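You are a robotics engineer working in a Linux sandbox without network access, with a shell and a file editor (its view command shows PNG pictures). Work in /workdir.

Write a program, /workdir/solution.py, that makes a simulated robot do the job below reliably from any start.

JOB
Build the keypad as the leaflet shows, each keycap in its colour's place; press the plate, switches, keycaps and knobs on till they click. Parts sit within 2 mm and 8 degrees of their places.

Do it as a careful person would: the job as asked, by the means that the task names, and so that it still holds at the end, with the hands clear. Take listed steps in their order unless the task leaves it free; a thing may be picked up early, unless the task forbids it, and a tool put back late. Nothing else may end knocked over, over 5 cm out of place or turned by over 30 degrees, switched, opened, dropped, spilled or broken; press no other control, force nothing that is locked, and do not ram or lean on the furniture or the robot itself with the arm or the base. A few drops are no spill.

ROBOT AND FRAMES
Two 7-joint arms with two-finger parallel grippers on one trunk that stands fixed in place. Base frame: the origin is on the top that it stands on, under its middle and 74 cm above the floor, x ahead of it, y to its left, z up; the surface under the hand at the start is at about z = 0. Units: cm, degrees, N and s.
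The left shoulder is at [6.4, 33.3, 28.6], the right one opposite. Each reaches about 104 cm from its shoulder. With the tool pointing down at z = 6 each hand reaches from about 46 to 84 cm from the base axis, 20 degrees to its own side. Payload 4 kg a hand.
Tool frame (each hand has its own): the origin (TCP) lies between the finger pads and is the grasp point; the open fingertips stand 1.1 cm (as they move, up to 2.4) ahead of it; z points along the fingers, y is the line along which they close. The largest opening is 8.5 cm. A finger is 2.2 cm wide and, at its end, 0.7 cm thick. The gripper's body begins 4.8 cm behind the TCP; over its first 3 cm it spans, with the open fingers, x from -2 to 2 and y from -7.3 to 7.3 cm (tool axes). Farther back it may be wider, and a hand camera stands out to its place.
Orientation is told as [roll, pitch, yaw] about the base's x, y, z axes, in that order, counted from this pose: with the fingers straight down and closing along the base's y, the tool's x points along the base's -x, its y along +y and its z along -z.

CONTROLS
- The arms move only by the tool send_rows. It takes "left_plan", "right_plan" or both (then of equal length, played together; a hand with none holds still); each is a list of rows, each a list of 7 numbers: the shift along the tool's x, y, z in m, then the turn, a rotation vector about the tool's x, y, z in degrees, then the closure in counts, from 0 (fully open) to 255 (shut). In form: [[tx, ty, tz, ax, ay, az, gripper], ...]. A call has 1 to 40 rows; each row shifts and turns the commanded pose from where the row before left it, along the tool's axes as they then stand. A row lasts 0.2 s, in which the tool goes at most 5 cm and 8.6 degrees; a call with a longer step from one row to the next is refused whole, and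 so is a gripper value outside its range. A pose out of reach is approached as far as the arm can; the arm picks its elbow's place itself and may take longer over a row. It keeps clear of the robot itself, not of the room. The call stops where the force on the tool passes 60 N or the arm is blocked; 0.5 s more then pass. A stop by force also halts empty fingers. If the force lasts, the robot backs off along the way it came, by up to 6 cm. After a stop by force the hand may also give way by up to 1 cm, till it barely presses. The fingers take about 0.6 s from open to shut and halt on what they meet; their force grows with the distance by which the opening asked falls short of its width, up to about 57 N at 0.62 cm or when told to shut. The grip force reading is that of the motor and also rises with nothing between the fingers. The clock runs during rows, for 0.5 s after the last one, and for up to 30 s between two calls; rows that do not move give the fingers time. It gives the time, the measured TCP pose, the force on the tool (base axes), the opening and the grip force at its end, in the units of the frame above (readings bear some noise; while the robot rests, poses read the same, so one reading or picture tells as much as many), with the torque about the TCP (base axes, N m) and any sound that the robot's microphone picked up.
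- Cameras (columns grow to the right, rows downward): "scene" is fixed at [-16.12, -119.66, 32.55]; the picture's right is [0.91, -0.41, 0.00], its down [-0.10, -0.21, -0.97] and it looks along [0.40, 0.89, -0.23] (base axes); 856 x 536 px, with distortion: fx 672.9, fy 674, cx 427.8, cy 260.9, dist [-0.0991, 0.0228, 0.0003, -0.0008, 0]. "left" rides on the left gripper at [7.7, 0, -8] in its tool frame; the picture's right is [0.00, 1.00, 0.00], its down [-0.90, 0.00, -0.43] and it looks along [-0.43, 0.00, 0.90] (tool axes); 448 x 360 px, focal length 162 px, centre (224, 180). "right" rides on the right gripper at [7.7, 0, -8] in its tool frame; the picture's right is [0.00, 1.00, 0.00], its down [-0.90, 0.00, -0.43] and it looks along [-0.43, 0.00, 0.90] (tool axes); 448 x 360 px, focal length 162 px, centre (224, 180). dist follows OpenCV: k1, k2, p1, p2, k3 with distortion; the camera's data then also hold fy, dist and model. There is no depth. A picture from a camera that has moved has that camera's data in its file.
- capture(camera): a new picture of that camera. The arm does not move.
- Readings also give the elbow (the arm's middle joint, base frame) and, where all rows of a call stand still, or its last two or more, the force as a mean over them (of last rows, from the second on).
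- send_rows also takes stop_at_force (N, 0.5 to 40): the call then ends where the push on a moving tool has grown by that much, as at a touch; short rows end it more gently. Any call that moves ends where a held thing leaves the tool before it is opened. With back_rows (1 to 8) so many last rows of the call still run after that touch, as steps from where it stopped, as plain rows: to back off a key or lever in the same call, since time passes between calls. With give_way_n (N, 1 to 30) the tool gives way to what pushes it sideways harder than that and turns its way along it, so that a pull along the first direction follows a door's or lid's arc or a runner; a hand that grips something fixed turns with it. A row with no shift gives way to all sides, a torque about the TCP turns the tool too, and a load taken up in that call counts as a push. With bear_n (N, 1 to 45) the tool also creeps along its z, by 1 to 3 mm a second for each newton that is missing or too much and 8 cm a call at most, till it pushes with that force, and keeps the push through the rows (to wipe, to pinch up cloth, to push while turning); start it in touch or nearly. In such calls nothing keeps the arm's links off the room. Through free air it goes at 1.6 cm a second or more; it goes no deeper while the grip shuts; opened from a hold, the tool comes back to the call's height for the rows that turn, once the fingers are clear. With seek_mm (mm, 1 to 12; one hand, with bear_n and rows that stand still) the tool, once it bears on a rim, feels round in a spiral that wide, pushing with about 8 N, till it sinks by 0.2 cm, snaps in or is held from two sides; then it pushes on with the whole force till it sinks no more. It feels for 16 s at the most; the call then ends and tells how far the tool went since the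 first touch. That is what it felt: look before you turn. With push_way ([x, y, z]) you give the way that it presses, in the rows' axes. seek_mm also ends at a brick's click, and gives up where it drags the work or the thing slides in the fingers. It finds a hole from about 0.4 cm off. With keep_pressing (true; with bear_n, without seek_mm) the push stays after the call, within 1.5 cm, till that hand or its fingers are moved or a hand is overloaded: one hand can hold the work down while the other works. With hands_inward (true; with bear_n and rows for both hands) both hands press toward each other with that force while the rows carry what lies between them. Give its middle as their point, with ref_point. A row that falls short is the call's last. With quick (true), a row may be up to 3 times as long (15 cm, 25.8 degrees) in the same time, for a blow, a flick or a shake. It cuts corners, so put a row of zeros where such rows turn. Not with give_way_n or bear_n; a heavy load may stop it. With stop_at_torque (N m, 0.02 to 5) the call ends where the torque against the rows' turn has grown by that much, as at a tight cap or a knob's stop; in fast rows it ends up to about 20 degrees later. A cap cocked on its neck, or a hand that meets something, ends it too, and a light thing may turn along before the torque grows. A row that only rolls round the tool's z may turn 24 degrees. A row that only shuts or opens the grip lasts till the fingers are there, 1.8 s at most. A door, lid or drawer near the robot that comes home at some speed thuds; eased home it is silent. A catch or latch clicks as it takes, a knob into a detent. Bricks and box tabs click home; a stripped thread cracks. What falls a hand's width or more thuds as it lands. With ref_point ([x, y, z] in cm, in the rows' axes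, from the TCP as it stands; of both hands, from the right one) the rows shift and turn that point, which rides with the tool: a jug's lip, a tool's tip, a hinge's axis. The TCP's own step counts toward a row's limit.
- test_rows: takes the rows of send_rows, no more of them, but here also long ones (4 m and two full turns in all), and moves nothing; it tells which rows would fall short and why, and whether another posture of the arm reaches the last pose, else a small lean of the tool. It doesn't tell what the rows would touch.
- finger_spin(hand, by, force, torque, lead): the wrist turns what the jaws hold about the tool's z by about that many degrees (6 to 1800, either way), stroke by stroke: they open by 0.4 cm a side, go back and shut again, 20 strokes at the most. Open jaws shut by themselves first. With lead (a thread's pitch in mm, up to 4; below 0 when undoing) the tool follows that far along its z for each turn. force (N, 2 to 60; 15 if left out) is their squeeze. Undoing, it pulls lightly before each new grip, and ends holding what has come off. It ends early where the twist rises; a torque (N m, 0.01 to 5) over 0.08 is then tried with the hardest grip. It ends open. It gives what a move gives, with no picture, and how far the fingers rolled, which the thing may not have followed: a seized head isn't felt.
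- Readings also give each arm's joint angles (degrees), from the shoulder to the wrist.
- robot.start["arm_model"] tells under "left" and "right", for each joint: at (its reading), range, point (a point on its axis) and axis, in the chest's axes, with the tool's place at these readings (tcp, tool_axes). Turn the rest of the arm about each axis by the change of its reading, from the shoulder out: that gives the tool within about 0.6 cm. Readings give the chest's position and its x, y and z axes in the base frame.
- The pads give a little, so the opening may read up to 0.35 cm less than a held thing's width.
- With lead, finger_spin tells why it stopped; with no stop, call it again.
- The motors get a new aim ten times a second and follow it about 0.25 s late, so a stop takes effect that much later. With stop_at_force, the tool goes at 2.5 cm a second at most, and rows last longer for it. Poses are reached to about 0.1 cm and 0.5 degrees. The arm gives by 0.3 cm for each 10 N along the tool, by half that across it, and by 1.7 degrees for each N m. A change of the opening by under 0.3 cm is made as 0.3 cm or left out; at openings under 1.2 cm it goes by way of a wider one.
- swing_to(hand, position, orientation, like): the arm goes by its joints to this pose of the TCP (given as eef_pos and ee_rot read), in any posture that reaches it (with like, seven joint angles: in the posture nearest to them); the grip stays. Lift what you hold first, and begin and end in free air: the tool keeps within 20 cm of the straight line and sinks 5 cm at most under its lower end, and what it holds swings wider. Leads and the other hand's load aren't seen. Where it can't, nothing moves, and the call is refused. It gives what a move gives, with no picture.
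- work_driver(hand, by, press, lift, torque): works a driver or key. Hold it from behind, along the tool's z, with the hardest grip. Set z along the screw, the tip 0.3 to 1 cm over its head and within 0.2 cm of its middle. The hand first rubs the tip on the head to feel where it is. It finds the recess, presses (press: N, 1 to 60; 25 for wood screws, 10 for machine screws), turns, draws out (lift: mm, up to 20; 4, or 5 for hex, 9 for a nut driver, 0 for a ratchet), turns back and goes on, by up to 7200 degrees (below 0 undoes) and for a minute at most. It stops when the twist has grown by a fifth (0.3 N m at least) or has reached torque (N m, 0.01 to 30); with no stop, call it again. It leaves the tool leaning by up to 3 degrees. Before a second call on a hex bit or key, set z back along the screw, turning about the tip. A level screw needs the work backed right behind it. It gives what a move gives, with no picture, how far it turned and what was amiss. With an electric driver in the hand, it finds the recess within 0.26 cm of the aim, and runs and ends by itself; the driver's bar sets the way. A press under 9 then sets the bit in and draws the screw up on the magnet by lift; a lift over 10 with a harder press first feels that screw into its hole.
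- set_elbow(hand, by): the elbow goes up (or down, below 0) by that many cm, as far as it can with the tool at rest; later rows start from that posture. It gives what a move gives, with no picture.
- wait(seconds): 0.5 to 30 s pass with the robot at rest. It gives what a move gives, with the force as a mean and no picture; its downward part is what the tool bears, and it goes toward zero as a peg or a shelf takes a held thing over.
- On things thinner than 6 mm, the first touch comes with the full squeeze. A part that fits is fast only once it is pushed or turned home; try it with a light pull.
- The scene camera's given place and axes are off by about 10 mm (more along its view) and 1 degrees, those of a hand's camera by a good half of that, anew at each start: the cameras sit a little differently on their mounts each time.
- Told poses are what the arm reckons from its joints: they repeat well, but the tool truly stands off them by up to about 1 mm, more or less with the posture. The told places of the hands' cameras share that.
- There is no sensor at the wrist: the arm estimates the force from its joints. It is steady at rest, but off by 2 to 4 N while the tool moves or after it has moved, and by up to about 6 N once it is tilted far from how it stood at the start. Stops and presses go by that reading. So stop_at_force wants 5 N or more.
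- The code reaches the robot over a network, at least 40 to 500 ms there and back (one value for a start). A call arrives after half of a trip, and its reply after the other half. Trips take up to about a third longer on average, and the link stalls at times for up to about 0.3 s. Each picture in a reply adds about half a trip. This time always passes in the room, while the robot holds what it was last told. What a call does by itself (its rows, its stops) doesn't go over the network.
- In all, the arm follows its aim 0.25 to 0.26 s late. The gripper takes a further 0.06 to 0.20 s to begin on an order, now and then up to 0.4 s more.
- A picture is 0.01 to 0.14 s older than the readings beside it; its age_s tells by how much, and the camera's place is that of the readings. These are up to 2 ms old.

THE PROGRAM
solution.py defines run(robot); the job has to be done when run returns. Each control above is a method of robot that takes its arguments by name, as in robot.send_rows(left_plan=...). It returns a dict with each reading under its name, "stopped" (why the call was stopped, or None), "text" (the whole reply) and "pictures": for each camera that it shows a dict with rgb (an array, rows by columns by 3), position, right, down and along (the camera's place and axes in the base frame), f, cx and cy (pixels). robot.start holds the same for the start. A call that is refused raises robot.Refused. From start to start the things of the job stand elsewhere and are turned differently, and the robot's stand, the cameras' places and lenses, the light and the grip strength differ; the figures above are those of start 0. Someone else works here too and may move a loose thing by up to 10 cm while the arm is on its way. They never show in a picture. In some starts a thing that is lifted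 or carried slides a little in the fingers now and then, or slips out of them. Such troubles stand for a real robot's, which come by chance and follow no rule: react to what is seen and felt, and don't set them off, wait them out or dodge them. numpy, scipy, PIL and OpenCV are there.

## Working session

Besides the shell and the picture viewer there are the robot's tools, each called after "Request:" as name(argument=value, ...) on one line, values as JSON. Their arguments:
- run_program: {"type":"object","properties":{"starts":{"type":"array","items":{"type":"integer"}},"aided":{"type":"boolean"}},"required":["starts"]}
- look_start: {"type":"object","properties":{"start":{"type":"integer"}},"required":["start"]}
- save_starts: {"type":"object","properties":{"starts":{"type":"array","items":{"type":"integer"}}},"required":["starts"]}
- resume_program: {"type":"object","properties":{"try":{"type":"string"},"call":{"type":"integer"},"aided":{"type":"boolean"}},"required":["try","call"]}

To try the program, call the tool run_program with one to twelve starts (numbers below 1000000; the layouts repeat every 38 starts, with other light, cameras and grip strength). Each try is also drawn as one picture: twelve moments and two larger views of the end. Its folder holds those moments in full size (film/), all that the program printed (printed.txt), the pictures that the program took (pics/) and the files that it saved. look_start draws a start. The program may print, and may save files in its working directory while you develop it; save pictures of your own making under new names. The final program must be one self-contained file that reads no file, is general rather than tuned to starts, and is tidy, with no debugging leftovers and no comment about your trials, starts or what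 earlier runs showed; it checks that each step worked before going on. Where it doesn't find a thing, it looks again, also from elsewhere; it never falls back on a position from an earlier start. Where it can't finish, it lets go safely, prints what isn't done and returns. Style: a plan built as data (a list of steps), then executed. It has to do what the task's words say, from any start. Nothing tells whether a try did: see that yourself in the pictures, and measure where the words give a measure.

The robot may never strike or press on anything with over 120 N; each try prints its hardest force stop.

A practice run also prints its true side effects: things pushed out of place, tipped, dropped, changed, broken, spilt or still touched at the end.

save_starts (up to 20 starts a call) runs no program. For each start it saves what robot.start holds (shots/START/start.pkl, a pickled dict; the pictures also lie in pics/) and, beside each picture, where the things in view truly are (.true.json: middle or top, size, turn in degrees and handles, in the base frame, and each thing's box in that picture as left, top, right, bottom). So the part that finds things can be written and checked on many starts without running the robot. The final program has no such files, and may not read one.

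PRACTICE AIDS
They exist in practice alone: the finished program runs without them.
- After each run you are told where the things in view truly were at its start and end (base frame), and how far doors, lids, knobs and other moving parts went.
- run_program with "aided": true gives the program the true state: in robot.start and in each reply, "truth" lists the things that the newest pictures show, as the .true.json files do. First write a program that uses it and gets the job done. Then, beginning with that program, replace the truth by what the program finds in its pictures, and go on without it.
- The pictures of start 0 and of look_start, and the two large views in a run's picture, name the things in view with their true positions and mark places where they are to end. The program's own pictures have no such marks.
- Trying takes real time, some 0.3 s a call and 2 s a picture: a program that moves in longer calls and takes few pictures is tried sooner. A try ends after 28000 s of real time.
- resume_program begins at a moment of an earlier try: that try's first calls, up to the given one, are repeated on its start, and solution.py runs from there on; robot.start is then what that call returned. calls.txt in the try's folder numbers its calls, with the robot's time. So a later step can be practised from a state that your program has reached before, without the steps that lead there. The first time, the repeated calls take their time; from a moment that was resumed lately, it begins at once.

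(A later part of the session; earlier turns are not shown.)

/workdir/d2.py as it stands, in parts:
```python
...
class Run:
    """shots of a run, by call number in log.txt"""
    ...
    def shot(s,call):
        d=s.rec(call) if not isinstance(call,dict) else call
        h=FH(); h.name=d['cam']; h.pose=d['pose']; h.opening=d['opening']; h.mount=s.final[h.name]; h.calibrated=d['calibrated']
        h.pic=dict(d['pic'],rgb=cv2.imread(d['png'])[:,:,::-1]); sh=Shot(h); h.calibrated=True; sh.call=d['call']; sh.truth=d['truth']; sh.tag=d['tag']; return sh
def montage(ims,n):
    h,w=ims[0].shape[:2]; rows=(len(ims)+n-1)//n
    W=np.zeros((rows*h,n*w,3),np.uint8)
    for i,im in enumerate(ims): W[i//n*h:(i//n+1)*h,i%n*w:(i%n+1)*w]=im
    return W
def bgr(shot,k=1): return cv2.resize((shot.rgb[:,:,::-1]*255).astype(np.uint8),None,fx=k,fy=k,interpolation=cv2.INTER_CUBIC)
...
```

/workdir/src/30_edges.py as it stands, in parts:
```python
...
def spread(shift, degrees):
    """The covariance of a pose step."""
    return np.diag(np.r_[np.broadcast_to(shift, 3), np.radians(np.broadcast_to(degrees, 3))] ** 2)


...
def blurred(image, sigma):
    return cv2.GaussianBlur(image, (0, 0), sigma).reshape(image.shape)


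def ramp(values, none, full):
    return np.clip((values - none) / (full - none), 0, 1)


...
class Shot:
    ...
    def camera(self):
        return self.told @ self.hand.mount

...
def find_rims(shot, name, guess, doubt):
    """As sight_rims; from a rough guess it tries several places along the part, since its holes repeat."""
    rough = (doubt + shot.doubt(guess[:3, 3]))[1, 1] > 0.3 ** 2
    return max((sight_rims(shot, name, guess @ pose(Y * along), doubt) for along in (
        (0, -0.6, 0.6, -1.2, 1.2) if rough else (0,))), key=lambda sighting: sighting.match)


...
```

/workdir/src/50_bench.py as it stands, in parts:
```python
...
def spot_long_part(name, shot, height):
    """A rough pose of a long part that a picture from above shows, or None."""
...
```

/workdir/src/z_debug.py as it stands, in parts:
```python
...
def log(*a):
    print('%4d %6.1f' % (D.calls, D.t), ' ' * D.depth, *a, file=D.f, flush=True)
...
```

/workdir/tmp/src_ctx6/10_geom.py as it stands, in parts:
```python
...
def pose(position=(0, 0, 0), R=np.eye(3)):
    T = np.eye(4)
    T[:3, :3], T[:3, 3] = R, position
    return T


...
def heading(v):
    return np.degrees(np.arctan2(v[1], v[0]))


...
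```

```bash
cd /workdir && cat d2.py; ls runs/028_start18/pics | tail -40 | head -12; cat src/30_edges.py | sed -n 1,140p
```

```text
import pickle,time,glob,sys
for f in sorted(glob.glob('src/[0-9][0-9]_*.py')): exec(compile(open(f).read(),f,'exec'))
np.set_printoptions(precision=2,suppress=True,linewidth=200)
class FH:
    def picture(s): return s.pic
class Run:
    """shots of a run, by call number in log.txt"""
    def __init__(s,name):
        s.dir=glob.glob('runs/*%s'%name)[-1]; s.S=pickle.load(open(s.dir+'/shots.pkl','rb'))
        P=sorted([p for p in glob.glob(s.dir+'/pics/*.png') if not p.split('/')[-1].startswith('000')],key=lambda p:int(p.split('/')[-1].split('_')[0]))
        assert len(P)==len(s.S),(len(P),len(s.S))
        for d,p in zip(s.S,P): d['png']=p
        s.final={n:[d['mount'] for d in s.S if d['cam']==n][-1] for n in('left','right')}
    def rec(s,call): return [d for d in s.S if d['call']<=call][-1]
    def shot(s,call):
        d=s.rec(call) if not isinstance(call,dict) else call
        h=FH(); h.name=d['cam']; h.pose=d['pose']; h.opening=d['opening']; h.mount=s.final[h.name]; h.calibrated=d['calibrated']
        h.pic=dict(d['pic'],rgb=cv2.imread(d['png'])[:,:,::-1]); sh=Shot(h); h.calibrated=True; sh.call=d['call']; sh.truth=d['truth']; sh.tag=d['tag']; return sh
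def montage(ims,n):
    h,w=ims[0].shape[:2]; rows=(len(ims)+n-1)//n
    W=np.zeros((rows*h,n*w,3),np.uint8)
    for i,im in enumerate(ims): W[i//n*h:(i//n+1)*h,i%n*w:(i%n+1)*w]=im
    return W
def bgr(shot,k=1): return cv2.resize((shot.rgb[:,:,::-1]*255).astype(np.uint8),None,fx=k,fy=k,interpolation=cv2.INTER_CUBIC)
def overlay(kind,shot,T,size=56,k=3,lines=True):
    p=Patch(shot,T[:3,3],size); im=cv2.resize((p.rgb[:,:,::-1]*(.4+.6*p.free[...,None])*255).astype(np.uint8),None,fx=k,fy=k,interpolation=cv2.INTER_CUBIC)
    if not lines: return im
    L=kind.drawn(inverse(p.camera)@T,p.lens,size,k); e=np.zeros(L.shape,bool); e[1:]|=L[1:]!=L[:-1]; e[:,1:]|=L[:,1:]!=L[:,:-1]
    if kind.sides>4:
        B=np.array([0]+[np.flatnonzero(kind.facet==f)[0]//kind.sides+1 for f in range(1,len(kind.paints))])[L]; e[:]=0; e[1:]|=B[1:]!=B[:-1]; e[:,1:]|=B[:,1:]!=B[:,:-1]
    im[e]=(im[e]*.5+np.array([255,255,0])*.5).astype(np.uint8)
    return im
def rimview(shot,name,T,k=3,blind=lambda p:np.zeros(len(p),bool)):
    im=bgr(shot,k); E=rim_edges(shot,T,RIMS[name],2,blind)
    if E:
        for p,n,o,c in zip(shot.project(E[0]),*E[1:]):
            cv2.circle(im,tuple(np.round((p+.5)*k-.5).astype(int).tolist()),2,(0,255,0) if abs(o)<.7 and c>.2 else (0,0,255) if c>.2 else (255,0,255),-1)
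    return im
def deg(d): return d*np.array([1,1,1,57.3,57.3,57.3])
def tilt_of(T): return angle(T[:3,2],Z)
156_right.json
156_right.png
158_right.json
158_right.png
160_right.json
160_right.png
162_right.json
162_right.png
164_right.json
164_right.png
167_right.json
167_right.png
# ---------------------------------------------------------------- pictures, and the long flat parts in them

def spread(shift, degrees):
    """The covariance of a pose step."""
    return np.diag(np.r_[np.broadcast_to(shift, 3), np.radians(np.broadcast_to(degrees, 3))] ** 2)


def lever(arm):
    """Maps a pose step about one point to the same step about the point at arm from it."""
    M = np.eye(6)
    M[:3, 3:] = np.cross(np.eye(3), arm).T
    return M


def sample(image, pixels):
    grid = np.asarray(pixels, np.float32)
    flat = grid.reshape(-1, 2)
    width = 512
    padded = np.zeros((-(-len(flat) // width) * width, 2), np.float32)
    padded[:len(flat)] = flat
    values = cv2.remap(image, padded.reshape(-1, width, 2), None, cv2.INTER_LINEAR)
    return values.reshape(len(padded), -1)[:len(flat)].reshape(grid.shape[:-1] + image.shape[2:])


def blurred(image, sigma):
    return cv2.GaussianBlur(image, (0, 0), sigma).reshape(image.shape)


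def ramp(values, none, full):
    return np.clip((values - none) / (full - none), 0, 1)


# Hues as directions from grey, in the plane of log(red / green) and log(blue / green); wood lies a short way
# out between orange and yellow.
HUES = {"red": -3, "orange": -52, "yellow": -83, "green": -141, "blue": 131, "purple": 61}
WOOD = np.float32([0.13, -0.2])
TINTS = ["wood", "white", "black", *HUES]


def tints(rgb, free):
    """How much each pixel looks like each of TINTS, and how light it is, judged against the wood round it."""
    def chroma(logs):
        return logs[..., (0, 2)] - logs[..., 1:2]

    logs = np.log(blurred(rgb, 0.6) + 0.03)
    tone = chroma(logs)
    warm = (free > 0) & (np.abs(tone - (0.15, -0.3)) < (0.2, 0.22)).all(2) & (logs.mean(2) > -1.7)
    usual = np.median(tone[warm], 0) if warm.any() else WOOD
    wood = np.float32((free > 0) & (np.linalg.norm(tone - usual, axis=2) < 0.11) & (logs.mean(2) > -1.9))
    sums = cv2.resize(np.dstack([logs * wood[..., None], wood]), None, fx=0.25, fy=0.25, interpolation=cv2.INTER_AREA)
    sums = cv2.resize(blurred(sums, 3) + 0.02 * blurred(sums, 12) + 1e-4 * sums.mean((0, 1)), wood.shape[::-1])
    logs = logs - sums[..., :3] / (sums[..., 3:] + 1e-12)
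    tone, light = chroma(logs) + WOOD, logs.mean(2)
    strength, hue = np.linalg.norm(tone, axis=2), np.degrees(np.arctan2(tone[..., 1], tone[..., 0]))
    foreign = np.linalg.norm(tone - WOOD, axis=2)
    colours = [ramp(np.abs((hue - middle + 180) % 360 - 180), wide + 4, wide - 4) * ramp(strength, 0.14, 0.3)
               * ramp(foreign, 0.16, 0.34) for middle, wide in zip(HUES.values(), (27, 17, 17, 38, 36, 32))]
    colourful = np.max(colours, 0)
    black = ramp(light, -0.45, -0.95) * (1 - colourful * ramp(strength, 0.4, 0.6))
    white = ramp(logs[..., 2] - logs[..., 0], 0.1, 0.22) * (1 - colourful) * (1 - black)
    return np.dstack([ramp(foreign, 0.22, 0.1) * (1 - black) * (1 - white), white, black,
                      *(colour * (1 - black) for colour in colours)]).astype(np.float32), light


class Shot:
    """A picture of a hand camera."""

    def __init__(self, hand):
        picture = hand.picture()
        self.hand, self.opening = hand, hand.opening
        self.rgb = np.asarray(picture["rgb"], np.float32) / 255
        self.f, self.centre = picture["f"], np.array([picture["cx"], picture["cy"]]) - 0.5
        axes = Rotation.from_matrix(np.c_[picture["right"], picture["down"], picture["along"]]).as_matrix()
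        self.told = pose(picture["position"], axes)
        self.tool = hand.pose
        self.free = self.unhidden()
        shares, self.light = tints(self.rgb, self.free)
        self.packed = np.uint8(255 * shares + 0.5)

    @property
    def tints(self):
        return self.packed / np.float32(255)

    @property
    def camera(self):
        return self.told @ self.hand.mount

    def project(self, points):
        local = apply(inverse(self.camera), points)
        return self.f * local[..., :2] / np.maximum(local[..., 2:], 0.5) + self.centre

    def rays(self, pixels):
        local = (np.asarray(pixels, float) - self.centre) / self.f
        return unit(np.concatenate([local, np.ones_like(local[..., :1])], -1) @ self.camera[:3, :3].T)

    def flow(self, points, pivot):
        """How the pixels of points move with a pose step about pivot (n x 2 x 6)."""
        camera = self.camera
        local = apply(inverse(camera), points)
        slope = np.zeros((len(points), 2, 3))
        slope[:, 0, 0] = slope[:, 1, 1] = 1
        slope[:, :, 2] = -local[:, :2] / local[:, 2:]
        shift = (slope * (self.f / local[:, 2, None, None])) @ camera[:3, :3].T
        return np.concatenate([shift, np.cross((points - pivot)[:, None], shift)], 2)

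    def unhidden(self):
        """1 where the picture shows the room, 0 at its rim and where it may show the gripper."""
        free = np.zeros(self.rgb.shape[:2], np.uint8)
        free[2:-2, 2:-2] = 1
        tip, inner = tip_reach(self.opening), self.opening / 2
        pieces = [skin((-1.1, inner, tip - 4), (1.1, inner + 0.75, tip), 9),
                  skin((-1.4, inner, tip - 5), (1.4, inner + 1.9, tip - 3.4), 9),
                  skin((-2, inner, -5.5), (2, inner + 5, tip - 4.6), 9), skin((-2, 0, -6), (2, 7.3, -4.8), 9)]
        for piece in pieces:
            for side in (1, -1):
                pixels = self.project(apply(self.tool, piece * (1, side, 1)))
                cv2.fillConvexPoly(free, cv2.convexHull(np.round(pixels).astype(np.int32)), 0)
        slack = 2 if self.hand.calibrated else 9
        return cv2.erode(free, np.ones((2 * slack + 1,) * 2, np.uint8), borderValue=1).astype(np.float32)

    def sees(self, points):
        ahead = apply(inverse(self.camera), points)[..., 2] > 1
        return ahead & (sample(self.free, self.project(points)) > 0.99)

    def doubt(self, pivot):
        """The covariance, about pivot, that the error of the told pose adds to what this picture tells."""
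        arm = lever(pivot - self.camera[:3, 3])
        return arm @ (spread(0.03, 0.06) if self.hand.calibrated else spread(0.6, 0.7)) @ arm.T


@dataclass
class Rim:
    """Points on an outline of a flat part. Walls go down from top to foot; normals point out of the stuff."""
    points: np.ndarray
    normals: np.ndarray
    top: float
    foot: float
    contrast: tuple             # the mix of red, green and blue that grows along the normals
    wall: str                   # where the wall shows, the edge to use: "top", "foot" or "none"
```

```bash
cd /workdir && sed -n 140,301p src/30_edges.py; cat > t52.py <<'E'
from d2 import *
R=Run('028_start18'); S=[R.shot(d) for d in R.S if 99<d['call']<=115]
print([ (s.call,s.camera[:3,3]) for s in S]); print([t for t in S[2].truth if 'plate' in t['name']])
cv2.imwrite('tmp/a.png',montage([bgr(s,1.3) for s in S[:3]],3))
E
./py t52.py
```

```text
def oblong(centre, half, corner, spacing, hole=False):
    """Points and normals on the straight sides of a rectangle."""
    points, normals = [], []
    for axis, sign in itertools.product((0, 1), (1, -1)):
        length = half[1 - axis] - corner
        normal, along = np.eye(2)[axis] * sign, np.eye(2)[1 - axis]
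        gap = spacing if length > 3 else min(spacing, 0.2)
        for t in np.linspace(-length, length, int(2 * length / gap) + 2):
            points.append(centre + normal * half[axis] + along * t)
            normals.append(-normal if hole else normal)
    return np.array(points), np.array(normals)


def round_hole(centre, radius):
    ring = np.array([(np.cos(a), np.sin(a)) for a in np.radians(np.arange(15, 360, 30))])
    return centre + radius * ring, -ring


def joined(outlines):
    return [np.vstack(part) for part in zip(*outlines)]


# The frame of each long part lies in the middle of its underside, with y along its length.
KEYS = np.arange(2.5, -3, -1) * 2.1         # along the row, from the leaflet's left to its right
SHAFTS = (8.2, -8.2)
PINS = (10.0, -10.0)
CASE_HEIGHT, BOARD_HEIGHT, PLATE_HEIGHT = 1.2, 0.16, 0.52
DARKER, BRIGHTER = (-0.33, -0.34, -0.33), (0.33, 0.34, 0.33)

RIMS = {
    "circuit board": [
        Rim(*oblong((0, 0), (2.2, 10.7), 0.45, 0.35), BOARD_HEIGHT, 0, (1, -0.7, 0), "foot"),
        Rim(*joined(round_hole((0, y), 0.245) for y in KEYS), BOARD_HEIGHT, 0, DARKER, "top")],
    "plate": [
        Rim(*oblong((0, 0), (2.3, 10.8), 0.55, 0.35), PLATE_HEIGHT, 0, (0.5, 0, -1), "none"),
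        Rim(*joined(oblong((0, y), (0.71, 0.71), 0.2, 0.25, True) for y in KEYS), PLATE_HEIGHT, 0, DARKER, "none"),
        Rim(*joined(oblong((0, y), (0.68, 0.68), 0.2, 0.25, True) for y in SHAFTS), PLATE_HEIGHT, 0, DARKER, "none")],
    "case": [
        Rim(*oblong((0, 0), (2.3, 10.8), 0.55, 0.35), CASE_HEIGHT, 0.2, (1, 0, -0.3), "foot"),
        Rim(*oblong((0, 0), (1.5, 8.5), 0.3, 0.35, True), CASE_HEIGHT, 0.3, DARKER, "top")],
}


def rim_edges(shot, T, rims, reach, blind):
    """Looks for the rims within reach (px) of where T puts them.

    Gives their points, their normals in the picture, how far off each edge lies, and how clear it is.
    """
    steps = np.arange(-reach - 1, reach + 1.01, 0.5)
    eye = apply(inverse(T), shot.camera[:3, 3])
    found = []
    for rim in rims:
        wall = np.einsum("ij,ij->i", eye[:2] - rim.points, rim.normals) / max(eye[2] - rim.top, 0.1)
        local = np.c_[rim.points, np.where((wall > 0) & (rim.wall == "foot"), rim.foot, rim.top)]
        points, out = apply(T, local), np.c_[rim.normals, np.zeros(len(local))] @ T[:3, :3].T
        pixels = shot.project(points)
        along = unit(shot.project(points + 0.01 * np.cross(T[:3, 2], out)) - pixels + 1e-9)
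        normal = shot.project(points + 0.01 * out) - pixels + 1e-9
        normal = unit(normal - along * np.einsum("ij,ij->i", normal, along)[:, None])
        use = shot.sees(points) & ((wall < 0.03) | (rim.wall != "none")) & ~blind(points)
        lines = pixels[use, None] + steps[:, None] * normal[use, None]
        if not use.any():
            continue
        channel = shot.rgb @ np.float32(rim.contrast)
        profile = sum(sample(channel, lines + k * along[use, None]) for k in (-0.6, 0, 0.6)) / 3
        slope = profile[:, 2:] - profile[:, :-2]
        best = 1 + np.argmax((slope * np.exp(-0.5 * (steps[1:-1] / reach) ** 2))[:, 1:-1], 1)
        left, peak, right = (slope[np.arange(len(best)), best + k] for k in (-1, 0, 1))
        offset = steps[1 + best] + 0.25 * np.clip((right - left) / np.maximum(2 * peak - left - right, 1e-6), -2, 2)
        found.append((points[use], normal[use], offset, np.clip((peak - 0.012) / 0.05, 0, 1)))
    return [np.concatenate(part) for part in zip(*found)]


@dataclass
class Sighting:
    """What one picture tells of a part: its pose, the information on it, and the share that matched."""
    shot: Shot
    pose: np.ndarray
    information: np.ndarray
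    match: float

    def weight(self):
        """The information, less what the error of the told camera pose takes away."""
        H = self.information
        return H @ np.linalg.inv(np.eye(6) + self.shot.doubt(self.pose[:3, 3]) @ H)


def sight_rims(shot, name, guess, doubt, blind=lambda points: np.zeros(len(points), bool)):
    """Fits a long part to one picture, from a guess with that covariance."""
    prior = np.linalg.inv(doubt + shot.doubt(guess[:3, 3]))
    depth = np.linalg.norm(guess[:3, 3] - shot.camera[:3, 3])
    reach = max(2.5, 2.0 * np.sqrt(np.linalg.inv(prior)[0, 0]) * shot.f / depth)
    T, H, pull, match = guess, np.zeros((6, 6)), np.zeros(6), 0.0
    for reach in np.maximum(2.0, reach * 0.65 ** np.arange(8)):
        edges = rim_edges(shot, T, RIMS[name], round(2 * reach) / 2, blind)
        if not edges or len(edges[0]) < 20:
            return Sighting(shot, guess, np.zeros((6, 6)), 0.0)
        points, normal, offset, clear = edges
        J = np.einsum("ni,nij->nj", normal, shot.flow(points, T[:3, 3]))
        step = np.zeros(6)
        for width in np.linspace(reach, reach / 3, 5):
            weight = clear / (1 + ((offset - J @ step) / width) ** 2) ** 2 / (0.2 * reach) ** 2
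            H = J.T @ (J * weight[:, None])
            step = np.linalg.solve(H + prior, J.T @ (weight * offset) + prior @ difference(guess, T))
        pull = J.T @ (weight * (offset - J @ step))
        match = np.mean((np.abs(offset - J @ step) < 0.7) & (clear > 0.2))
        T = nudged(T, step)
    return Sighting(shot, nudged(T, np.linalg.solve(H + prior / 100, pull)), H, match)


def find_rims(shot, name, guess, doubt):
    """As sight_rims; from a rough guess it tries several places along the part, since its holes repeat."""
    rough = (doubt + shot.doubt(guess[:3, 3]))[1, 1] > 0.3 ** 2
    return max((sight_rims(shot, name, guess @ pose(Y * along), doubt) for along in (
        (0, -0.6, 0.6, -1.2, 1.2) if rough else (0,))), key=lambda sighting: sighting.match)


def fuse(sightings, guess, doubt):
    """The pose that agrees best with sightings and with a guess of that covariance."""
    H, pull = np.linalg.inv(doubt), np.zeros(6)
    for s in sightings:
        H, pull = H + s.weight(), pull + s.weight() @ difference(s.pose, guess)
    return nudged(guess, np.linalg.solve(H, pull))


def calibrate(hand, shots, poses, doubts):
    """Finds how a camera sits on its hand, and with it the poses of the long parts, from several sides."""
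    names = list(poses)
    guesses, poses = dict(poses), dict(poses)
    for _ in range(3):
        H = np.zeros((6 + 6 * len(names),) * 2)
        pull = np.zeros(len(H))
        H[:6, :6] = np.linalg.inv(spread((0.6, 0.6, 1.2), 0.8))
        pull[:6] = H[:6, :6] @ difference(np.eye(4), hand.mount)
        sightings = [(k, find_rims(shot, name, poses[name], spread(0.1, 0.3) if hand.calibrated else doubts[name]))
                     for shot in shots for k, name in enumerate(names)]
        sightings = [(k, s) for k, s in sightings if s.match > 0.55]
        hand.calibrated = True
        for k, name in enumerate(names):
            own = slice(6 + 6 * k, 12 + 6 * k)
            H[own, own] = np.linalg.inv(doubts[name])
            pull[own] = H[own, own] @ difference(guesses[name], poses[name])
        rows = []
        for k, s in sightings:
            J = np.zeros((6, len(H)))
            J[:, 6 + 6 * k:12 + 6 * k] = np.eye(6)
            J[:, :6] = -lever(s.pose[:3, 3] - s.shot.camera[:3, 3]) @ np.kron(np.eye(2), s.shot.told[:3, :3])
            rows.append((J, s.weight(), difference(s.pose, poses[names[k]])))
        trust = np.ones(len(rows))
        for _ in range(6):
            step = np.linalg.solve(H + sum(t * J.T @ W @ J for t, (J, W, _) in zip(trust, rows)),
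                                   pull + sum(t * J.T @ W @ r for t, (J, W, r) in zip(trust, rows)))
            misfit = np.array([(r - J @ step) @ W @ (r - J @ step) for J, W, r in rows])
            trust = 1 / (1 + misfit / 20)
        hand.mount = nudged(hand.mount, step[:6])
        for k, name in enumerate(names):
            poses[name] = nudged(poses[name], step[6 + 6 * k:12 + 6 * k])
    return poses, [s for (_, s), t in zip(sightings, trust) if t > 0.3]


[(105, array([ 27.57, -40.17,  19.1 ])), (107, array([ 27.59, -48.2 ,  19.17])), (109, array([ 27.56, -44.69,  36.62])), (111, array([ 27.59, -40.09,  19.13])), (113, array([ 27.57, -48.18,  19.1 ])), (115, array([ 27.61, -44.78,  36.65]))]
[{'name': 'switch plate', 'centre': [29.6, -49.8, 2.5], 'size': [21.6, 4.6, 0.5], 'yaw': -90.0, 'tilt': 2, 'foot_top_z': [2.1, 2.8]}]
```

View /workdir/tmp/a.png

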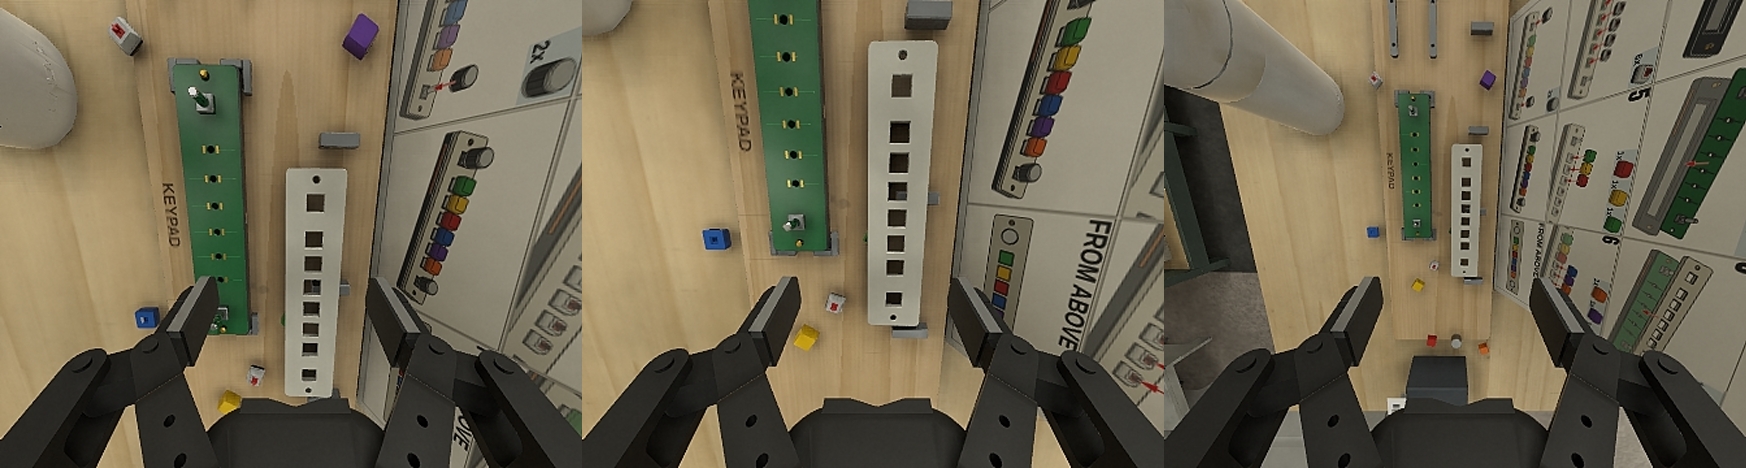

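```bash
cd /workdir && cat > t52.py <<'E'
from d2 import *
R=Run('028_start18'); s=R.shot(109)
for h in (1.6,2.2):
    T=spot_long_part('plate',s,h); print(h, None if T is None else (T[:3,3],heading(T[:3,0])))
wood, white, black, *hues = np.moveaxis(s.tints, 2, 0)
looks=white*ramp(s.light,-.35,-.1)
ims=[bgr(s,1.3)]+[cv2.resize(np.uint8(np.dstack([a]*3)*255),None,fx=1.3,fy=1.3) for a in (white,looks)]
cv2.imwrite('tmp/a.png',montage(ims,3))
for c in (105,107):
    sh=R.shot(c)
    for g in (pose((29.6,-49.8,2.2)),pose((29.9,-49.5,1.6))):
        r=find_rims(sh,'plate',g,spread((1,1,.6),(2,4,2))); print(c,r.match,r.pose[:3,3])
E
./py t52.py
```

```text
1.6 None
2.2 None
105 1.0 [ 29.6  -49.85   2.16]
105 1.0 [ 29.6  -49.85   2.16]
107 1.0 [ 29.61 -49.82   2.18]
107 1.0 [ 29.61 -49.82   2.18]
```

View /workdir/tmp/a.png

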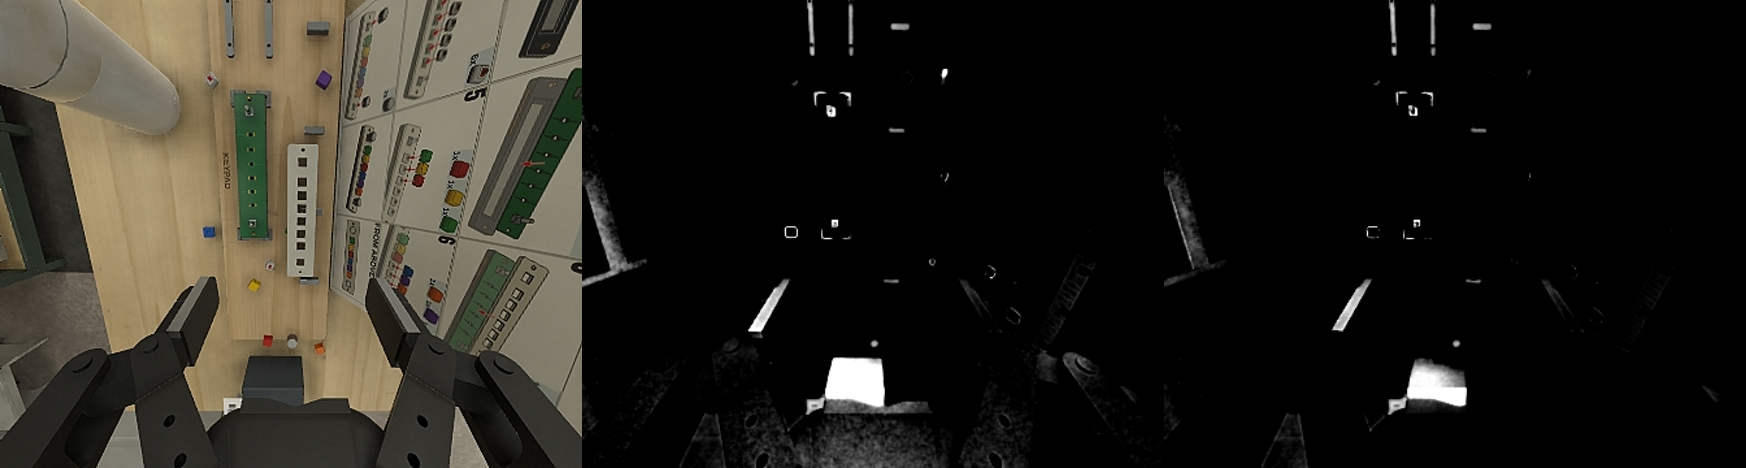

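```bash
cd /workdir && cat > t53.py <<'E'
from d2 import *
def tones(rgb,free):
    logs=np.log(blurred(rgb,.6)+.03); tone=logs[...,(0,2)]-logs[...,1:2]
    warm=(free>0)&(np.abs(tone-(.15,-.3))<(.2,.22)).all(2)&(logs.mean(2)>-1.7)
    return tone[warm]
def warmest(t):
    t=t[::7]; w=t[:,0]-t[:,1]; u=np.median(t[w>=np.quantile(w,.8)],0)
    for _ in range(4): u=np.median(t[np.linalg.norm(t-u,axis=1)<.1],0)
    return u
for name in sys.argv[1:]:
    R=Run(name)
    for cam in('left','right'):
        D=[d for d in R.S if d['cam']==cam][:60]; A=[];B=[]
        for d in D:
            s=R.shot(d); t=tones(s.rgb,s.free); A.append(np.median(t,0)); B.append(warmest(t))
        A,B=np.array(A),np.array(B); m=np.median(B,0)
        a,b=np.linalg.norm(A-m,axis=1),np.linalg.norm(B-m,axis=1)
        print(name,cam,m,'old >.06: %d/%d max %.2f | new %d max %.2f'%((a>.06).sum(),len(a),a.max(),(b>.06).sum(),b.max()),[d['call'] for d,x in zip(D,b) if x>.06][:6],flush=True)
E
./py t53.py 028_start18 028_start2 028_start8 028_start11 028_start14 028_start19 028_start21 028_start25 028_start33 026_start3 026_start9 026_start10 026_start12 026_start13 026_start15 026_start17
```

```text
028_start18 left [ 0.12 -0.29] old >.06: 3/16 max 0.15 | new 0 max 0.03 []
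028_start18 right [ 0.14 -0.3 ] old >.06: 12/49 max 0.16 | new 0 max 0.02 []
028_start2 left [ 0.13 -0.23] old >.06: 0/39 max 0.03 | new 0 max 0.03 []
028_start2 right [ 0.08 -0.19] old >.06: 0/60 max 0.03 | new 0 max 0.03 []
028_start8 left [ 0.12 -0.25] old >.06: 1/51 max 0.13 | new 0 max 0.03 []
028_start8 right [ 0.15 -0.26] old >.06: 0/60 max 0.03 | new 0 max 0.02 []
028_start11 left [ 0.15 -0.22] old >.06: 0/53 max 0.03 | new 0 max 0.03 []
028_start11 right [ 0.12 -0.22] old >.06: 0/60 max 0.04 | new 0 max 0.04 []
028_start14 left [ 0.12 -0.24] old >.06: 0/52 max 0.03 | new 0 max 0.03 []
028_start14 right [ 0.12 -0.23] old >.06: 0/58 max 0.02 | new 0 max 0.03 []
028_start19 left [ 0.1  -0.24] old >.06: 0/60 max 0.03 | new 0 max 0.03 []
028_start19 right [ 0.1  -0.24] old >.06: 0/60 max 0.03 | new 0 max 0.02 []
028_start21 left [ 0.13 -0.24] old >.06: 0/36 max 0.03 | new 1 max 0.24 [169]
028_start21 right [ 0.1  -0.23] old >.06: 0/60 max 0.02 | new 0 max 0.02 []
028_start25 left [ 0.13 -0.24] old >.06: 0/58 max 0.05 | new 0 max 0.02 []
028_start25 right [ 0.07 -0.19] old >.06: 0/60 max 0.03 | new 0 max 0.03 []
028_start33 left [ 0.14 -0.24] old >.06: 0/59 max 0.03 | new 0 max 0.03 []
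028_start33 right [ 0.14 -0.23] old >.06: 0/60 max 0.03 | new 0 max 0.03 []
026_start3 left [ 0.11 -0.17] old >.06: 0/39 max 0.03 | new 0 max 0.03 []
026_start3 right [ 0.1  -0.19] old >.06: 0/60 max 0.03 | new 0 max 0.03 []
026_start9 left [ 0.12 -0.21] old >.06: 0/46 max 0.03 | new 0 max 0.03 []
026_start9 right [ 0.11 -0.18] old >.06: 0/60 max 0.02 | new 0 max 0.02 []
026_start10 left [ 0.13 -0.24] old >.06: 0/56 max 0.03 | new 0 max 0.03 []
026_start10 right [ 0.13 -0.25] old >.06: 3/60 max 0.09 | new 0 max 0.03 []
026_start12 left [ 0.14 -0.25] old >.06: 0/47 max 0.03 | new 0 max 0.04 []
026_start12 right [ 0.16 -0.28] old >.06: 2/60 max 0.16 | new 0 max 0.03 []
026_start13 left [ 0.13 -0.25] old >.06: 0/31 max 0.03 | new 0 max 0.03 []
026_start13 right [ 0.14 -0.25] old >.06: 0/60 max 0.03 | new 0 max 0.03 []
026_start15 left [ 0.11 -0.27] old >.06: 2/48 max 0.08 | new 0 max 0.03 []
026_start15 right [ 0.11 -0.23] old >.06: 0/60 max 0.03 | new 0 max 0.03 []
026_start17 left [ 0.1  -0.19] old >.06: 0/60 max 0.03 | new 0 max 0.03 []
026_start17 right [ 0.06 -0.17] old >.06: 0/60 max 0.03 | new 0 max 0.03 []
```

```bash
cd /workdir && ./lg 028_start33 60 135 150 | head -60; echo; ./lg 028_start11 60 110 150 | head -40
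```

```text
 63 201.7 inspect = True left [31.21 -25.3 2.16] t0 y0 err [-0.09 0.1 -0.04] t0 y-90.0 
 63 201.7 take left open 5.5 [31.21 -25.11 4.24] y90 l-5 s0 -> [21.61 -37.76 4.26] y90 l-5 s0 SEAT
 67 210.5 measure = [31.23 -25.3 2.17] t0 y0 err [-0.08 0.1 -0.03] t0 y-90.0 | moved [0.02 0.01 0.01 -0.04 -0.01 0.1 ] | match 0.84 
 69 214.1 feel = False off [-0.02 -0.02 -0.03] F [-0.2 -0.2 -0.6] w 5.52 
 71 216.5 take = opening 4.40 
 71 216.5 route = carry top 8 max 8 
 75 221.6 measure = [27.53 -37.97 3.83] t2 y-0 err [-0.03 0.12 0.03] t1 y-90.0 | moved [-0.03 0.02 0.05 0.58 1.95 0.05] | match 0.90 
 75 221.6 sight_keypad = [21.65 -37.88 1.02] y0.19 match 0.64 
 79 229.2 feel = False off [-0.02 -0.01 0.35] F [-1.3 1.4 2.5] w 4.40 
 83 232.9 measure = [21.62 -37.81 2.38] t1 y0 err [-0.08 0.17 0.18] t0 y-90.0 | moved [-0.03 0.07 0.15 0.69 -0.03 -0.01] | match 0.86 
 83 232.9 TROUBLE in mount the circuit board doesn't sit right 
 83 232.9 recover 
 88 249.0 inspect = True left [21.62 -37.88 2.37] t1 y0 err [-0.11 0.11 0.17] t0 y-90.0 
 88 249.0 fit =========== plate
 92 254.2 inspect = True left [31.25 -50.51 2.32] t0 y0 err [-0.05 0.09 0.08] t0 y-90.0 
 92 254.2 take right open 5.6 [31.25 -51.09 4.73] y90 l30 s0 -> [21.65 -38.46 4.78] y90 l30 s-0 SEAT
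 92 254.2 detour = 3 
 100 276.2 measure = [31.32 -50.54 2.28] t0 y-0 err [0.02 0.06 0.04] t0 y-90.0 | moved [0.06 -0.03 -0.04 -0.25 -0.14 -0.07] | match 1.00 
 102 279.6 feel = False off [0.01 0.02 0.06] F [0.5 -1.8 -0.9] w 5.63 
 104 281.9 take = opening 4.61 
 106 283.9 measure = [27.64 -37.83 5.35] t1 y-0 err [-0.06 0.07 0.11] t1 y-90.0 | moved [0.01 -0.02 -0.04 -0.11 -0.68 -0.51] | match 1.00 
 106 283.9 sight_keypad = [21.71 -37.94 1.04] y0.08 match 0.84 
 109 290.2 feel = True off [-0.01 -0. 0.19] F [1.4 -2.1 -1. ] w 4.61 
 113 293.9 measure = [21.73 -37.94 2.57] t1 y0 err [0.04 0.07 0.03] t0 y-90.0 | moved [0.02 0.01 -0.03 -0.18 1.41 -0. ] | match 1.00 
 113 293.9 press_with_fingertips 
 117 300.2 feel = True off [-0.01 -0.03 0.41] F [2.5 -2.2 0. ] w 0.00 
 118 302.1 bear = 10 {} tip [21.72 -37.21 3.48] F [2.9 -2.2 9.3] w 0.00 
 119 303.9 bear = 16 {} tip [21.75 -37.19 3.43] F [1.4 -3.8 18.8] w 0.00 
 120 305.9 bear = 23 {} tip [21.74 -37.18 3.42] F [1.6 -4.1 21.9] w 0.00 
 121 307.8 ! send_rows heard: snap
 121 307.8 bear = 31 {} tip [21.72 -37.21 3.34] F [4.5 -3.9 31.5] w 0.00 
 122 309.8 bear = 10.5 {} tip [21.72 -37.22 3.37] F [3. -3.5 12.1] w 0.00 
 123 311.6 bear = 4.033333333333333 {} tip [21.73 -37.22 3.37] F [2.1 -3. 2.9] w 0.00 
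 124 313.2 fit =========== switch at +5.2
 133 330.7 inspect = True right [27.64 -2.79 0.92] t0 y152 err [0.04 0.01 0.02] t0 y-28.0 (4s)
 133 330.7 take left open 2.6 [27.91 -2.94 3.05] y152 l5 s0 -> [21.7 -32.38 5.11] y-90 l5 s0 SEAT
 133 330.7 detour = 3 

 60 155.8 map_out = [35.41 -48.73 0. ] (6s)
 60 155.8 take_stock = ci[31 -30 0] pl[31 -56 0] kn[28 -12 1] sw[20 -24 24] sw[15 -23 3] blue[28 -50 5] red[23 -76 24] sw[13 -42 115] sw[22 -12 4] kn[
 60 155.8 get_to_know = ('green', 'yellow', 'red', 'blue', 'purple', 'orange') keypad [21.66 -42.98 0.97] y0 l0 s0 mounts [array([-0.02, -0.06, 0.03])
 60 155.8 fit =========== circuit board
 64 190.2 inspect = True left [31.3 -30.36 2.25] t0 y-0 err [0.01 0.04 0.05] t0 y-90.0 
 64 190.2 take left open 5.5 [31.31 -30.29 4.46] y-90 l15 s0 -> [21.65 -42.92 4.38] y-90 l15 s-0 SEAT
 68 200.3 measure = [31.3 -30.32 2.21] t0 y0 err [0.01 0.08 0.01] t0 y-90.0 | moved [-0. 0.05 -0.04 0.28 0. 0.02] | match 0.90 
 70 203.3 feel = False off [0.06 0.04 -0.02] F [0.2 0.4 0. ] w 5.52 
 72 205.6 take = opening 4.40 
 74 208.0 measure = [27.66 -43.01 3.67] t2 y-0 err [-0.05 0.14 0.07] t2 y-90.0 | moved [-0.01 -0.01 -0.17 2.08 0.14 -0.17] | match 0.93 
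 74 208.0 sight_keypad = [21.65 -42.92 0.98] y0.07 match 0.86 
 80 215.3 reach = off [-0.03 0.06 -0. -0.01 -0.2 0.29] 
 81 217.9 feel = True off [0.03 -0. 0.41] F [0.7 -0.3 2. ] w 4.40 
 85 220.8 measure = [21.66 -42.93 2.37] t1 y-0 err [-0.04 0.05 0.17] t0 y-90.0 | moved [0.01 -0.01 0.19 0.76 0.11 -0.07] | match 0.76 
 85 220.8 TROUBLE in mount the circuit board doesn't sit right 
 85 220.8 recover 
 90 225.6 inspect = True left [21.69 -42.97 2.5 ] t1 y0 err [-0.01 0.05 0.3 ] t0 y-90.0 
 90 225.6 take left open 5.5 [21.68 -43.37 4.72] y-90 l16 s-0 -> [21.65 -43.36 4.41] y-90 l15 s-0 SEAT
 93 229.0 measure = [21.69 -42.91 2.42] t0 y-0 err [-0.01 0.09 0.22] t0 y-90.0 | moved [0. 0.05 -0.08 0.9 -0. -0.09] | match 0.82 
 95 232.1 feel = False off [0.03 0.06 0.04] F [-0.7 1. 0.7] w 5.52 
 97 234.2 take = opening 4.24 
 99 235.5 measure = [27.62 -42.89 3.56] t1 y0 err [0.01 0.11 0.06] t1 y-90.0 | moved [-0.01 -0. -0.21 -0.01 -0.51 0.06] | match 0.90 
 99 235.5 sight_keypad = [21.7 -42.93 0.99] y0.05 match 0.87 
 103 242.0 feel = False off [0.03 -0.01 0.08] F [0.3 -0.4 1.8] w 4.28 
 107 244.9 measure = [21.73 -42.96 2.36] t1 y0 err [0.02 0.03 0.16] t0 y-90.0 | moved [0.03 -0.02 0.17 0.41 -0.6 -0. ] | match 0.79 
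 107 244.9 fit =========== plate
```

```bash
cd /workdir && cat > lgs <<'E'
#!/bin/bash
# ./lgs run 'step text' lines [width]
awk -v p="=========== $2" -v m=$3 'index($0,p){f=1} f{print; if(++n>m) exit}' runs/*$1/log.txt | grep -v "the force on the tool changed\|let_go\|aim_at_seat\|inspect inspect\|fit = " | sed 's/TRUE //; s/  */ /g; s/\[ /[/g' | cut -c1-${4:-170}
E
chmod +x lgs; ./lgs 028_start33 'knob at +8.2' 100 165; grep -h "sight_keypad" runs/028_start33/log.txt | awk '{print $1,$5,$6,$7,$8,$9}' | tr '\n' ';'
```

```text
 704 1558.2 fit =========== knob at +8.2
 713 1576.2 inspect = True right [18.13 -24.32 1.85] t0 y-8 err [0.03 -0.02 -0.06] t0 y116.0 
 713 1576.2 take right open 3.0 [18.26 -24.03 3.85] y-113 l25 s0 -> [21.81 -29.51 6.4 ] y-120 l25 s0 SEAT
 718 1593.6 measure = [18.12 -24.34 1.85] t0 y-114 err [0.02 -0.04 -0.06] t0 y116.0 | moved [-0.01 -0.01 -0. -0.08 0.23 -0.67] | gains [2.4 3.2] 
 720 1598.0 feel = False off [-0.05 -0.01 -0.04] F [-1.4 1.1 -0.4] w 3.07 
 722 1600.8 take = opening 2.00 
 722 1600.8 route = carry top 9 max 9 
 726 1605.9 measure = [26.15 -29.8 6.4 ] t1 y-119 err [0.05 0. -0.01] t0 y111.0 | moved [0.01 -0. 0. -0.14 -0.7 0.28] | gains [2.2 2.4] 
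 726 1605.9 sight_keypad = [21.7 -38.07 1.02] y0.19 match 1.00 
 729 1612.2 feel = True off [0.01 0.06 0.17] F [-1.3 0.6 0.4] w 2.00 
 731 1615.2 bear = 10 {} tip [21.32 -30.43 4.29] F [-1.4 0.7 10.3] w 2.00 
 732 1617.1 bear = 16 {} tip [21.32 -30.44 4.27] F [-2.1 3.3 19. ] w 2.00 
 733 1619.0 bear = 23 {} tip [21.33 -30.46 4.07] F [-1. -0.4 21.4] w 2.00 
 734 1620.9 bear = 31 {} tip [21.33 -30.42 3.51] F [-2.5 3.6 22.7] w 2.00 
 735 1622.8 bear = 38 {} tip [21.35 -30.36 3.4 ] F [0.2 2.9 37.4] w 2.00 
 736 1624.7 bear = 45 {} tip [21.35 -30.37 3.31] F [-0.2 2.8 45.1] w 2.00 
 737 1626.6 bear = 15.033333333333333 {} tip [21.36 -30.38 3.33] F [-2. 3.8 16.4] w 1.95 
 738 1628.5 bear = 5.466666666666666 {} tip [21.36 -30.38 3.34] F [-2.2 4. 6.5] w 1.95 
 739 1630.4 bear = 2.1666666666666665 {} tip [21.36 -30.39 3.35] F [-2.3 4.2 3.1] w 1.95 
 743 1634.7 sight_keypad = [21.6 -38.04 1.14] y-0.41 match 0.92 
 743 1634.7 measure = [21.59 -29.74 4.44] t11 y-121 err [0.19 0.16 -0.27] t5 y112.0 | moved [-0.1 0.13 0.01 3.07 10.56 -1.05] | gains [1.2 3.8] 
 743 1634.7 press_with_fingertips 
 747 1640.4 feel = True off [0.08 0.04 0.83] F [-0.2 -0.4 1.8] w 0.00 
 748 1642.3 bear = 10 {} tip [21.43 -30.43 5.94] F [0.6 -0.7 10. ] w 0.00 
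 749 1644.2 bear = 16 {} tip [21.46 -30.42 5.9 ] F [0.7 -1.2 17.2] w 0.00 
 750 1646.1 bear = 23 {} tip [21.45 -30.42 5.88] F [0.8 -1.1 24.1] w 0.00 
 751 1648.0 bear = 31 {} tip [21.44 -30.42 5.86] F [1.4 -1.6 33.7] w 0.00 
 752 1649.8 ! send_rows heard: snap
 752 1649.8 bear = 38 {} tip [21.41 -30.46 5.79] F [0.7 -2.2 35.2] w 0.00 
 753 1651.8 bear = 11.733333333333334 {} tip [21.4 -30.47 5.82] F [1.1 0. 13.9] w 0.00 
 754 1653.7 bear = 4.633333333333334 {} tip [21.38 -30.44 5.85] F [0.6 0.2 4.7] w 0.00 
 755 1655.0 fit =========== knob at -8.2
 761 1667.4 detour = 3 
 766 1676.4 inspect = True right [31.53 -71.26 1.03] t90 y-1 err [0.03 0.05 0.03] t90 y179.0 
 766 1676.4 take right open 3.0 [31.52 -71.83 2.95] y-91 l-5 s0 -> [30.93 -51.88 3.6 ] y90 l57 s0 release 28 rest 0
 769 1691.5 measure = [31.51 -71.25 1.03] t91 y150 err [0.01 0.06 0.03] t90 y179.0 | moved [-0.02 0.01 0. 0.41 0.99 -0.68] | gains [3.4 1.7] 
 772 1697.3 feel = False off [0.02 -0.04 -0.14] F [-0.4 -0.2 0.6] w 3.07 
 776 1702.4 ! send_rows stopped in row 5 (right hand): the held thing left the tool; the commanded pose is now the measured one
 776 1702.4 TROUBLE in take it slips out of the fingers 
 776 1702.4 recover 
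 786 1715.9 inspect = True right [31.58 -71.63 1.04] t90 y-1 err [-0.02 0.08 0.04] t90 y-180.0 
 786 1715.9 take right open 3.0 [31.01 -71.75 3.18] y-90 l-5 s-15 -> [30.93 -52.35 3.35] y90 l57 s0 release 28 rest 0
 791 1733.7 measure = [31.86 -71.32 1.06] t90 y1 err [0.26 0.39 0.06] t90 y-180.0 | moved [0.28 0.31 0.02 -0.3 0.32 1.51] | gains [0.9 1.5] 
 791 1733.7 TROUBLE in take the knob has moved 
 791 1733.7 recover 
 798 1744.2 inspect = True right [31.6 -71.63 1.04] t90 y-0 err [0. 0.08 0.04] t90 y-180.0 
 798 1744.2 take right open 3.0 [31.6 -71.28 2.97] y90 l0 s-0 -> [31.95 -67.1 3.95] y90 l0 s-0 release 90 rest 90
 803 1780.7 measure = [31.61 -71.65 1.04] t89 y25 err [0.01 0.06 0.04] t90 y-180.0 | moved [0.01 -0.02 0. -0.75 1.39 1.95] | gains [5.2 2. ] 
 805 1785.2 feel = False off [0.01 -0.05 0.04] F [1. -0.3 -0.5] w 3.07 
 807 1788.0 take = opening 2.00 
 807 1788.0 lay_down [31.95 -67.45 2.02]
 809 1793.1 feel = False off [0.04 0.01 0.02] F [0. 0.6 2.6] w 2.00 
 822 1813.5 inspect = True right [31.84 -67.42 2.04] t90 y0 err [-0.06 -0.01 0.04] t90 y-179.0 
 822 1813.5 take right open 3.0 [31.84 -67.97 3.96] y-90 l-5 s0 -> [30.93 -51.88 3.6 ] y90 l57 s0 release 28 rest 0
 827 1832.6 measure = [31.85 -67.43 2.04] t91 y25 err [-0.05 -0.02 0.04] t90 y-179.0 | moved [0.01 -0.02 -0. 0.87 -1.47 1.05] | gains [4.9 1.8] 
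 829 1836.5 feel = False off [0.04 0.01 -0.01] F [1.4 0.2 -0.4] w 3.04 
 831 1839.2 take = opening 1.95 
 831 1839.2 lay_down [30.93 -50.45 2.21]
 831 1839.2 route = carry top 12 max 12 
 835 1856.3 feel = False off [0.07 -0.03 0.05] F [2.8 -3.4 -0.8] w 1.95 
 845 1874.8 inspect = True right [30.93 -50.84 1.85] t0 y-4 err [0.03 0.06 -0.06] t0 y-80.0 
 845 1874.8 take right open 3.0 [30.9 -50.86 3.78] y26 l20 s0 -> [21.55 -46.27 6.33] y90 l20 s0 SEAT
 850 1888.3 measure = [30.96 -50.83 1.85] t0 y26 err [0.06 0.07 -0.06] t0 y-80.0 | moved [0.04 0.01 -0. 0.17 0.45 0.74] | gains [4. 3.2] 
 852 1892.5 feel = False off [0.01 -0.02 0.05] F [1.5 0.8 -0.2] w 3.07 
 854 1895.6 take = opening 2.00 
 856 1898.3 measure = [26.01 -46.27 6.64] t0 y90 err [0.01 0.03 -0.07] t0 y-17.0 | moved [0. -0. 0. 0.36 -0.12 0.56] | gains [2.5 2.7] 
 856 1898.3 sight_keypad = [21.68 -37.98 1.12] y-0.46 match 0.86 
 862 1907.1 feel = True off [0.06 -0.04 1.3 ] F [1.7 -1.3 0. ] w 2.00 
 863 1911.0 ! send_rows stopped in row 6 (right hand): it sank and bears again, or is held from two sides; the commanded pose is now t the right tool went since the 
 863 1911.0 bear = 10 {'seek_mm': 3} tip [21.61 -45.55 4.09] F [1.9 -0.7 1. ] w 1.95 
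 865 1913.8 bear = 10 {} tip [21.65 -45.59 4.05] F [2.3 -0.4 9.9] w 1.95 
 866 1915.6 bear = 16 {} tip [21.65 -45.59 4.04] F [2. -0.2 15.7] w 1.95 
 867 1918.1 ! send_rows heard: snap
 867 1918.1 bear = 23 {} tip [21.67 -45.55 3.91] F [0.8 -0.2 21.8] w 1.95 
 868 1920.0 bear = 7.266666666666667 {} tip [21.67 -45.55 3.92] F [1.1 -0.5 7. ] w 1.95 
 869 1921.8 bear = 2.3333333333333335 {} tip [21.67 -45.55 3.92] F [0.8 -0.8 0.8] w 1.95 
 873 1926.0 sight_keypad = [21.6 -38.05 1.08] y-0.38 match 0.94 
 873 1926.0 measure = [21.61 -46.21 4.51] t16 y86 err [0.32 0.09 -0.1 ] t5 y-14.0 | moved [0.01 -0.02 0.01 4.32 -15.33 -3.91] | gains [1.9 3.9] 
 873 1926.0 recover 
75 [ 21.65 -37.88 1.02] y0.19;106 [ 21.71 -37.94 1.04] y0.08;148 [ 21.62 -37.94 1.05] y0.14;155 [ 21.64 -37.91 1.08] y0.10;180 [ 21.61 -37.97 1.05] y0.21;188 [ 21.64 -37.95 1.07] y0.10;216 [ 21.65 -37.93 1.1 ];223 [ 21.64 -37.93 1.09] y0.07;268 [ 21.65 -37.97 1.1 ];276 [ 21.64 -37.95 1.11] y0.04;302 [ 21.63 -37.98 1.1 ];310 [ 21.64 -37.99 1.1 ];332 [ 21.67 -37.89 1.04] y0.08;341 [ 21.64 -37.98 1.09] y0.09;394 [ 21.6 -37.94 1.02] y0.12;405 [ 21.68 -37.92 1.05] y0.02;460 [ 21.63 -37.91 1.02] y0.05;474 [ 21.69 -37.82 1.04] y0.03;549 [ 21.78 -37.93 1.02] y-0.03;565 [ 21.68 -38.04 1.04] y0.10;587 [ 21.61 -38. 1.05] y0.14;597 [ 21.57 -37.99 1.11] y0.16;660 [ 21.65 -38.02 1.02] y-0.06;671 [ 21.68 -38.05 1.03] y0.07;692 [ 21.68 -38.07 1.03] y0.10;704 [ 21.68 -37.99 1.01] y0.22;726 [ 21.7 -38.07 1.02] y0.19;743 [ 21.6 -38.04 1.14] y-0.41;856 [ 21.68 -37.98 1.12] y-0.46;873 [ 21.6 -38.05 1.08] y-0.38;
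```

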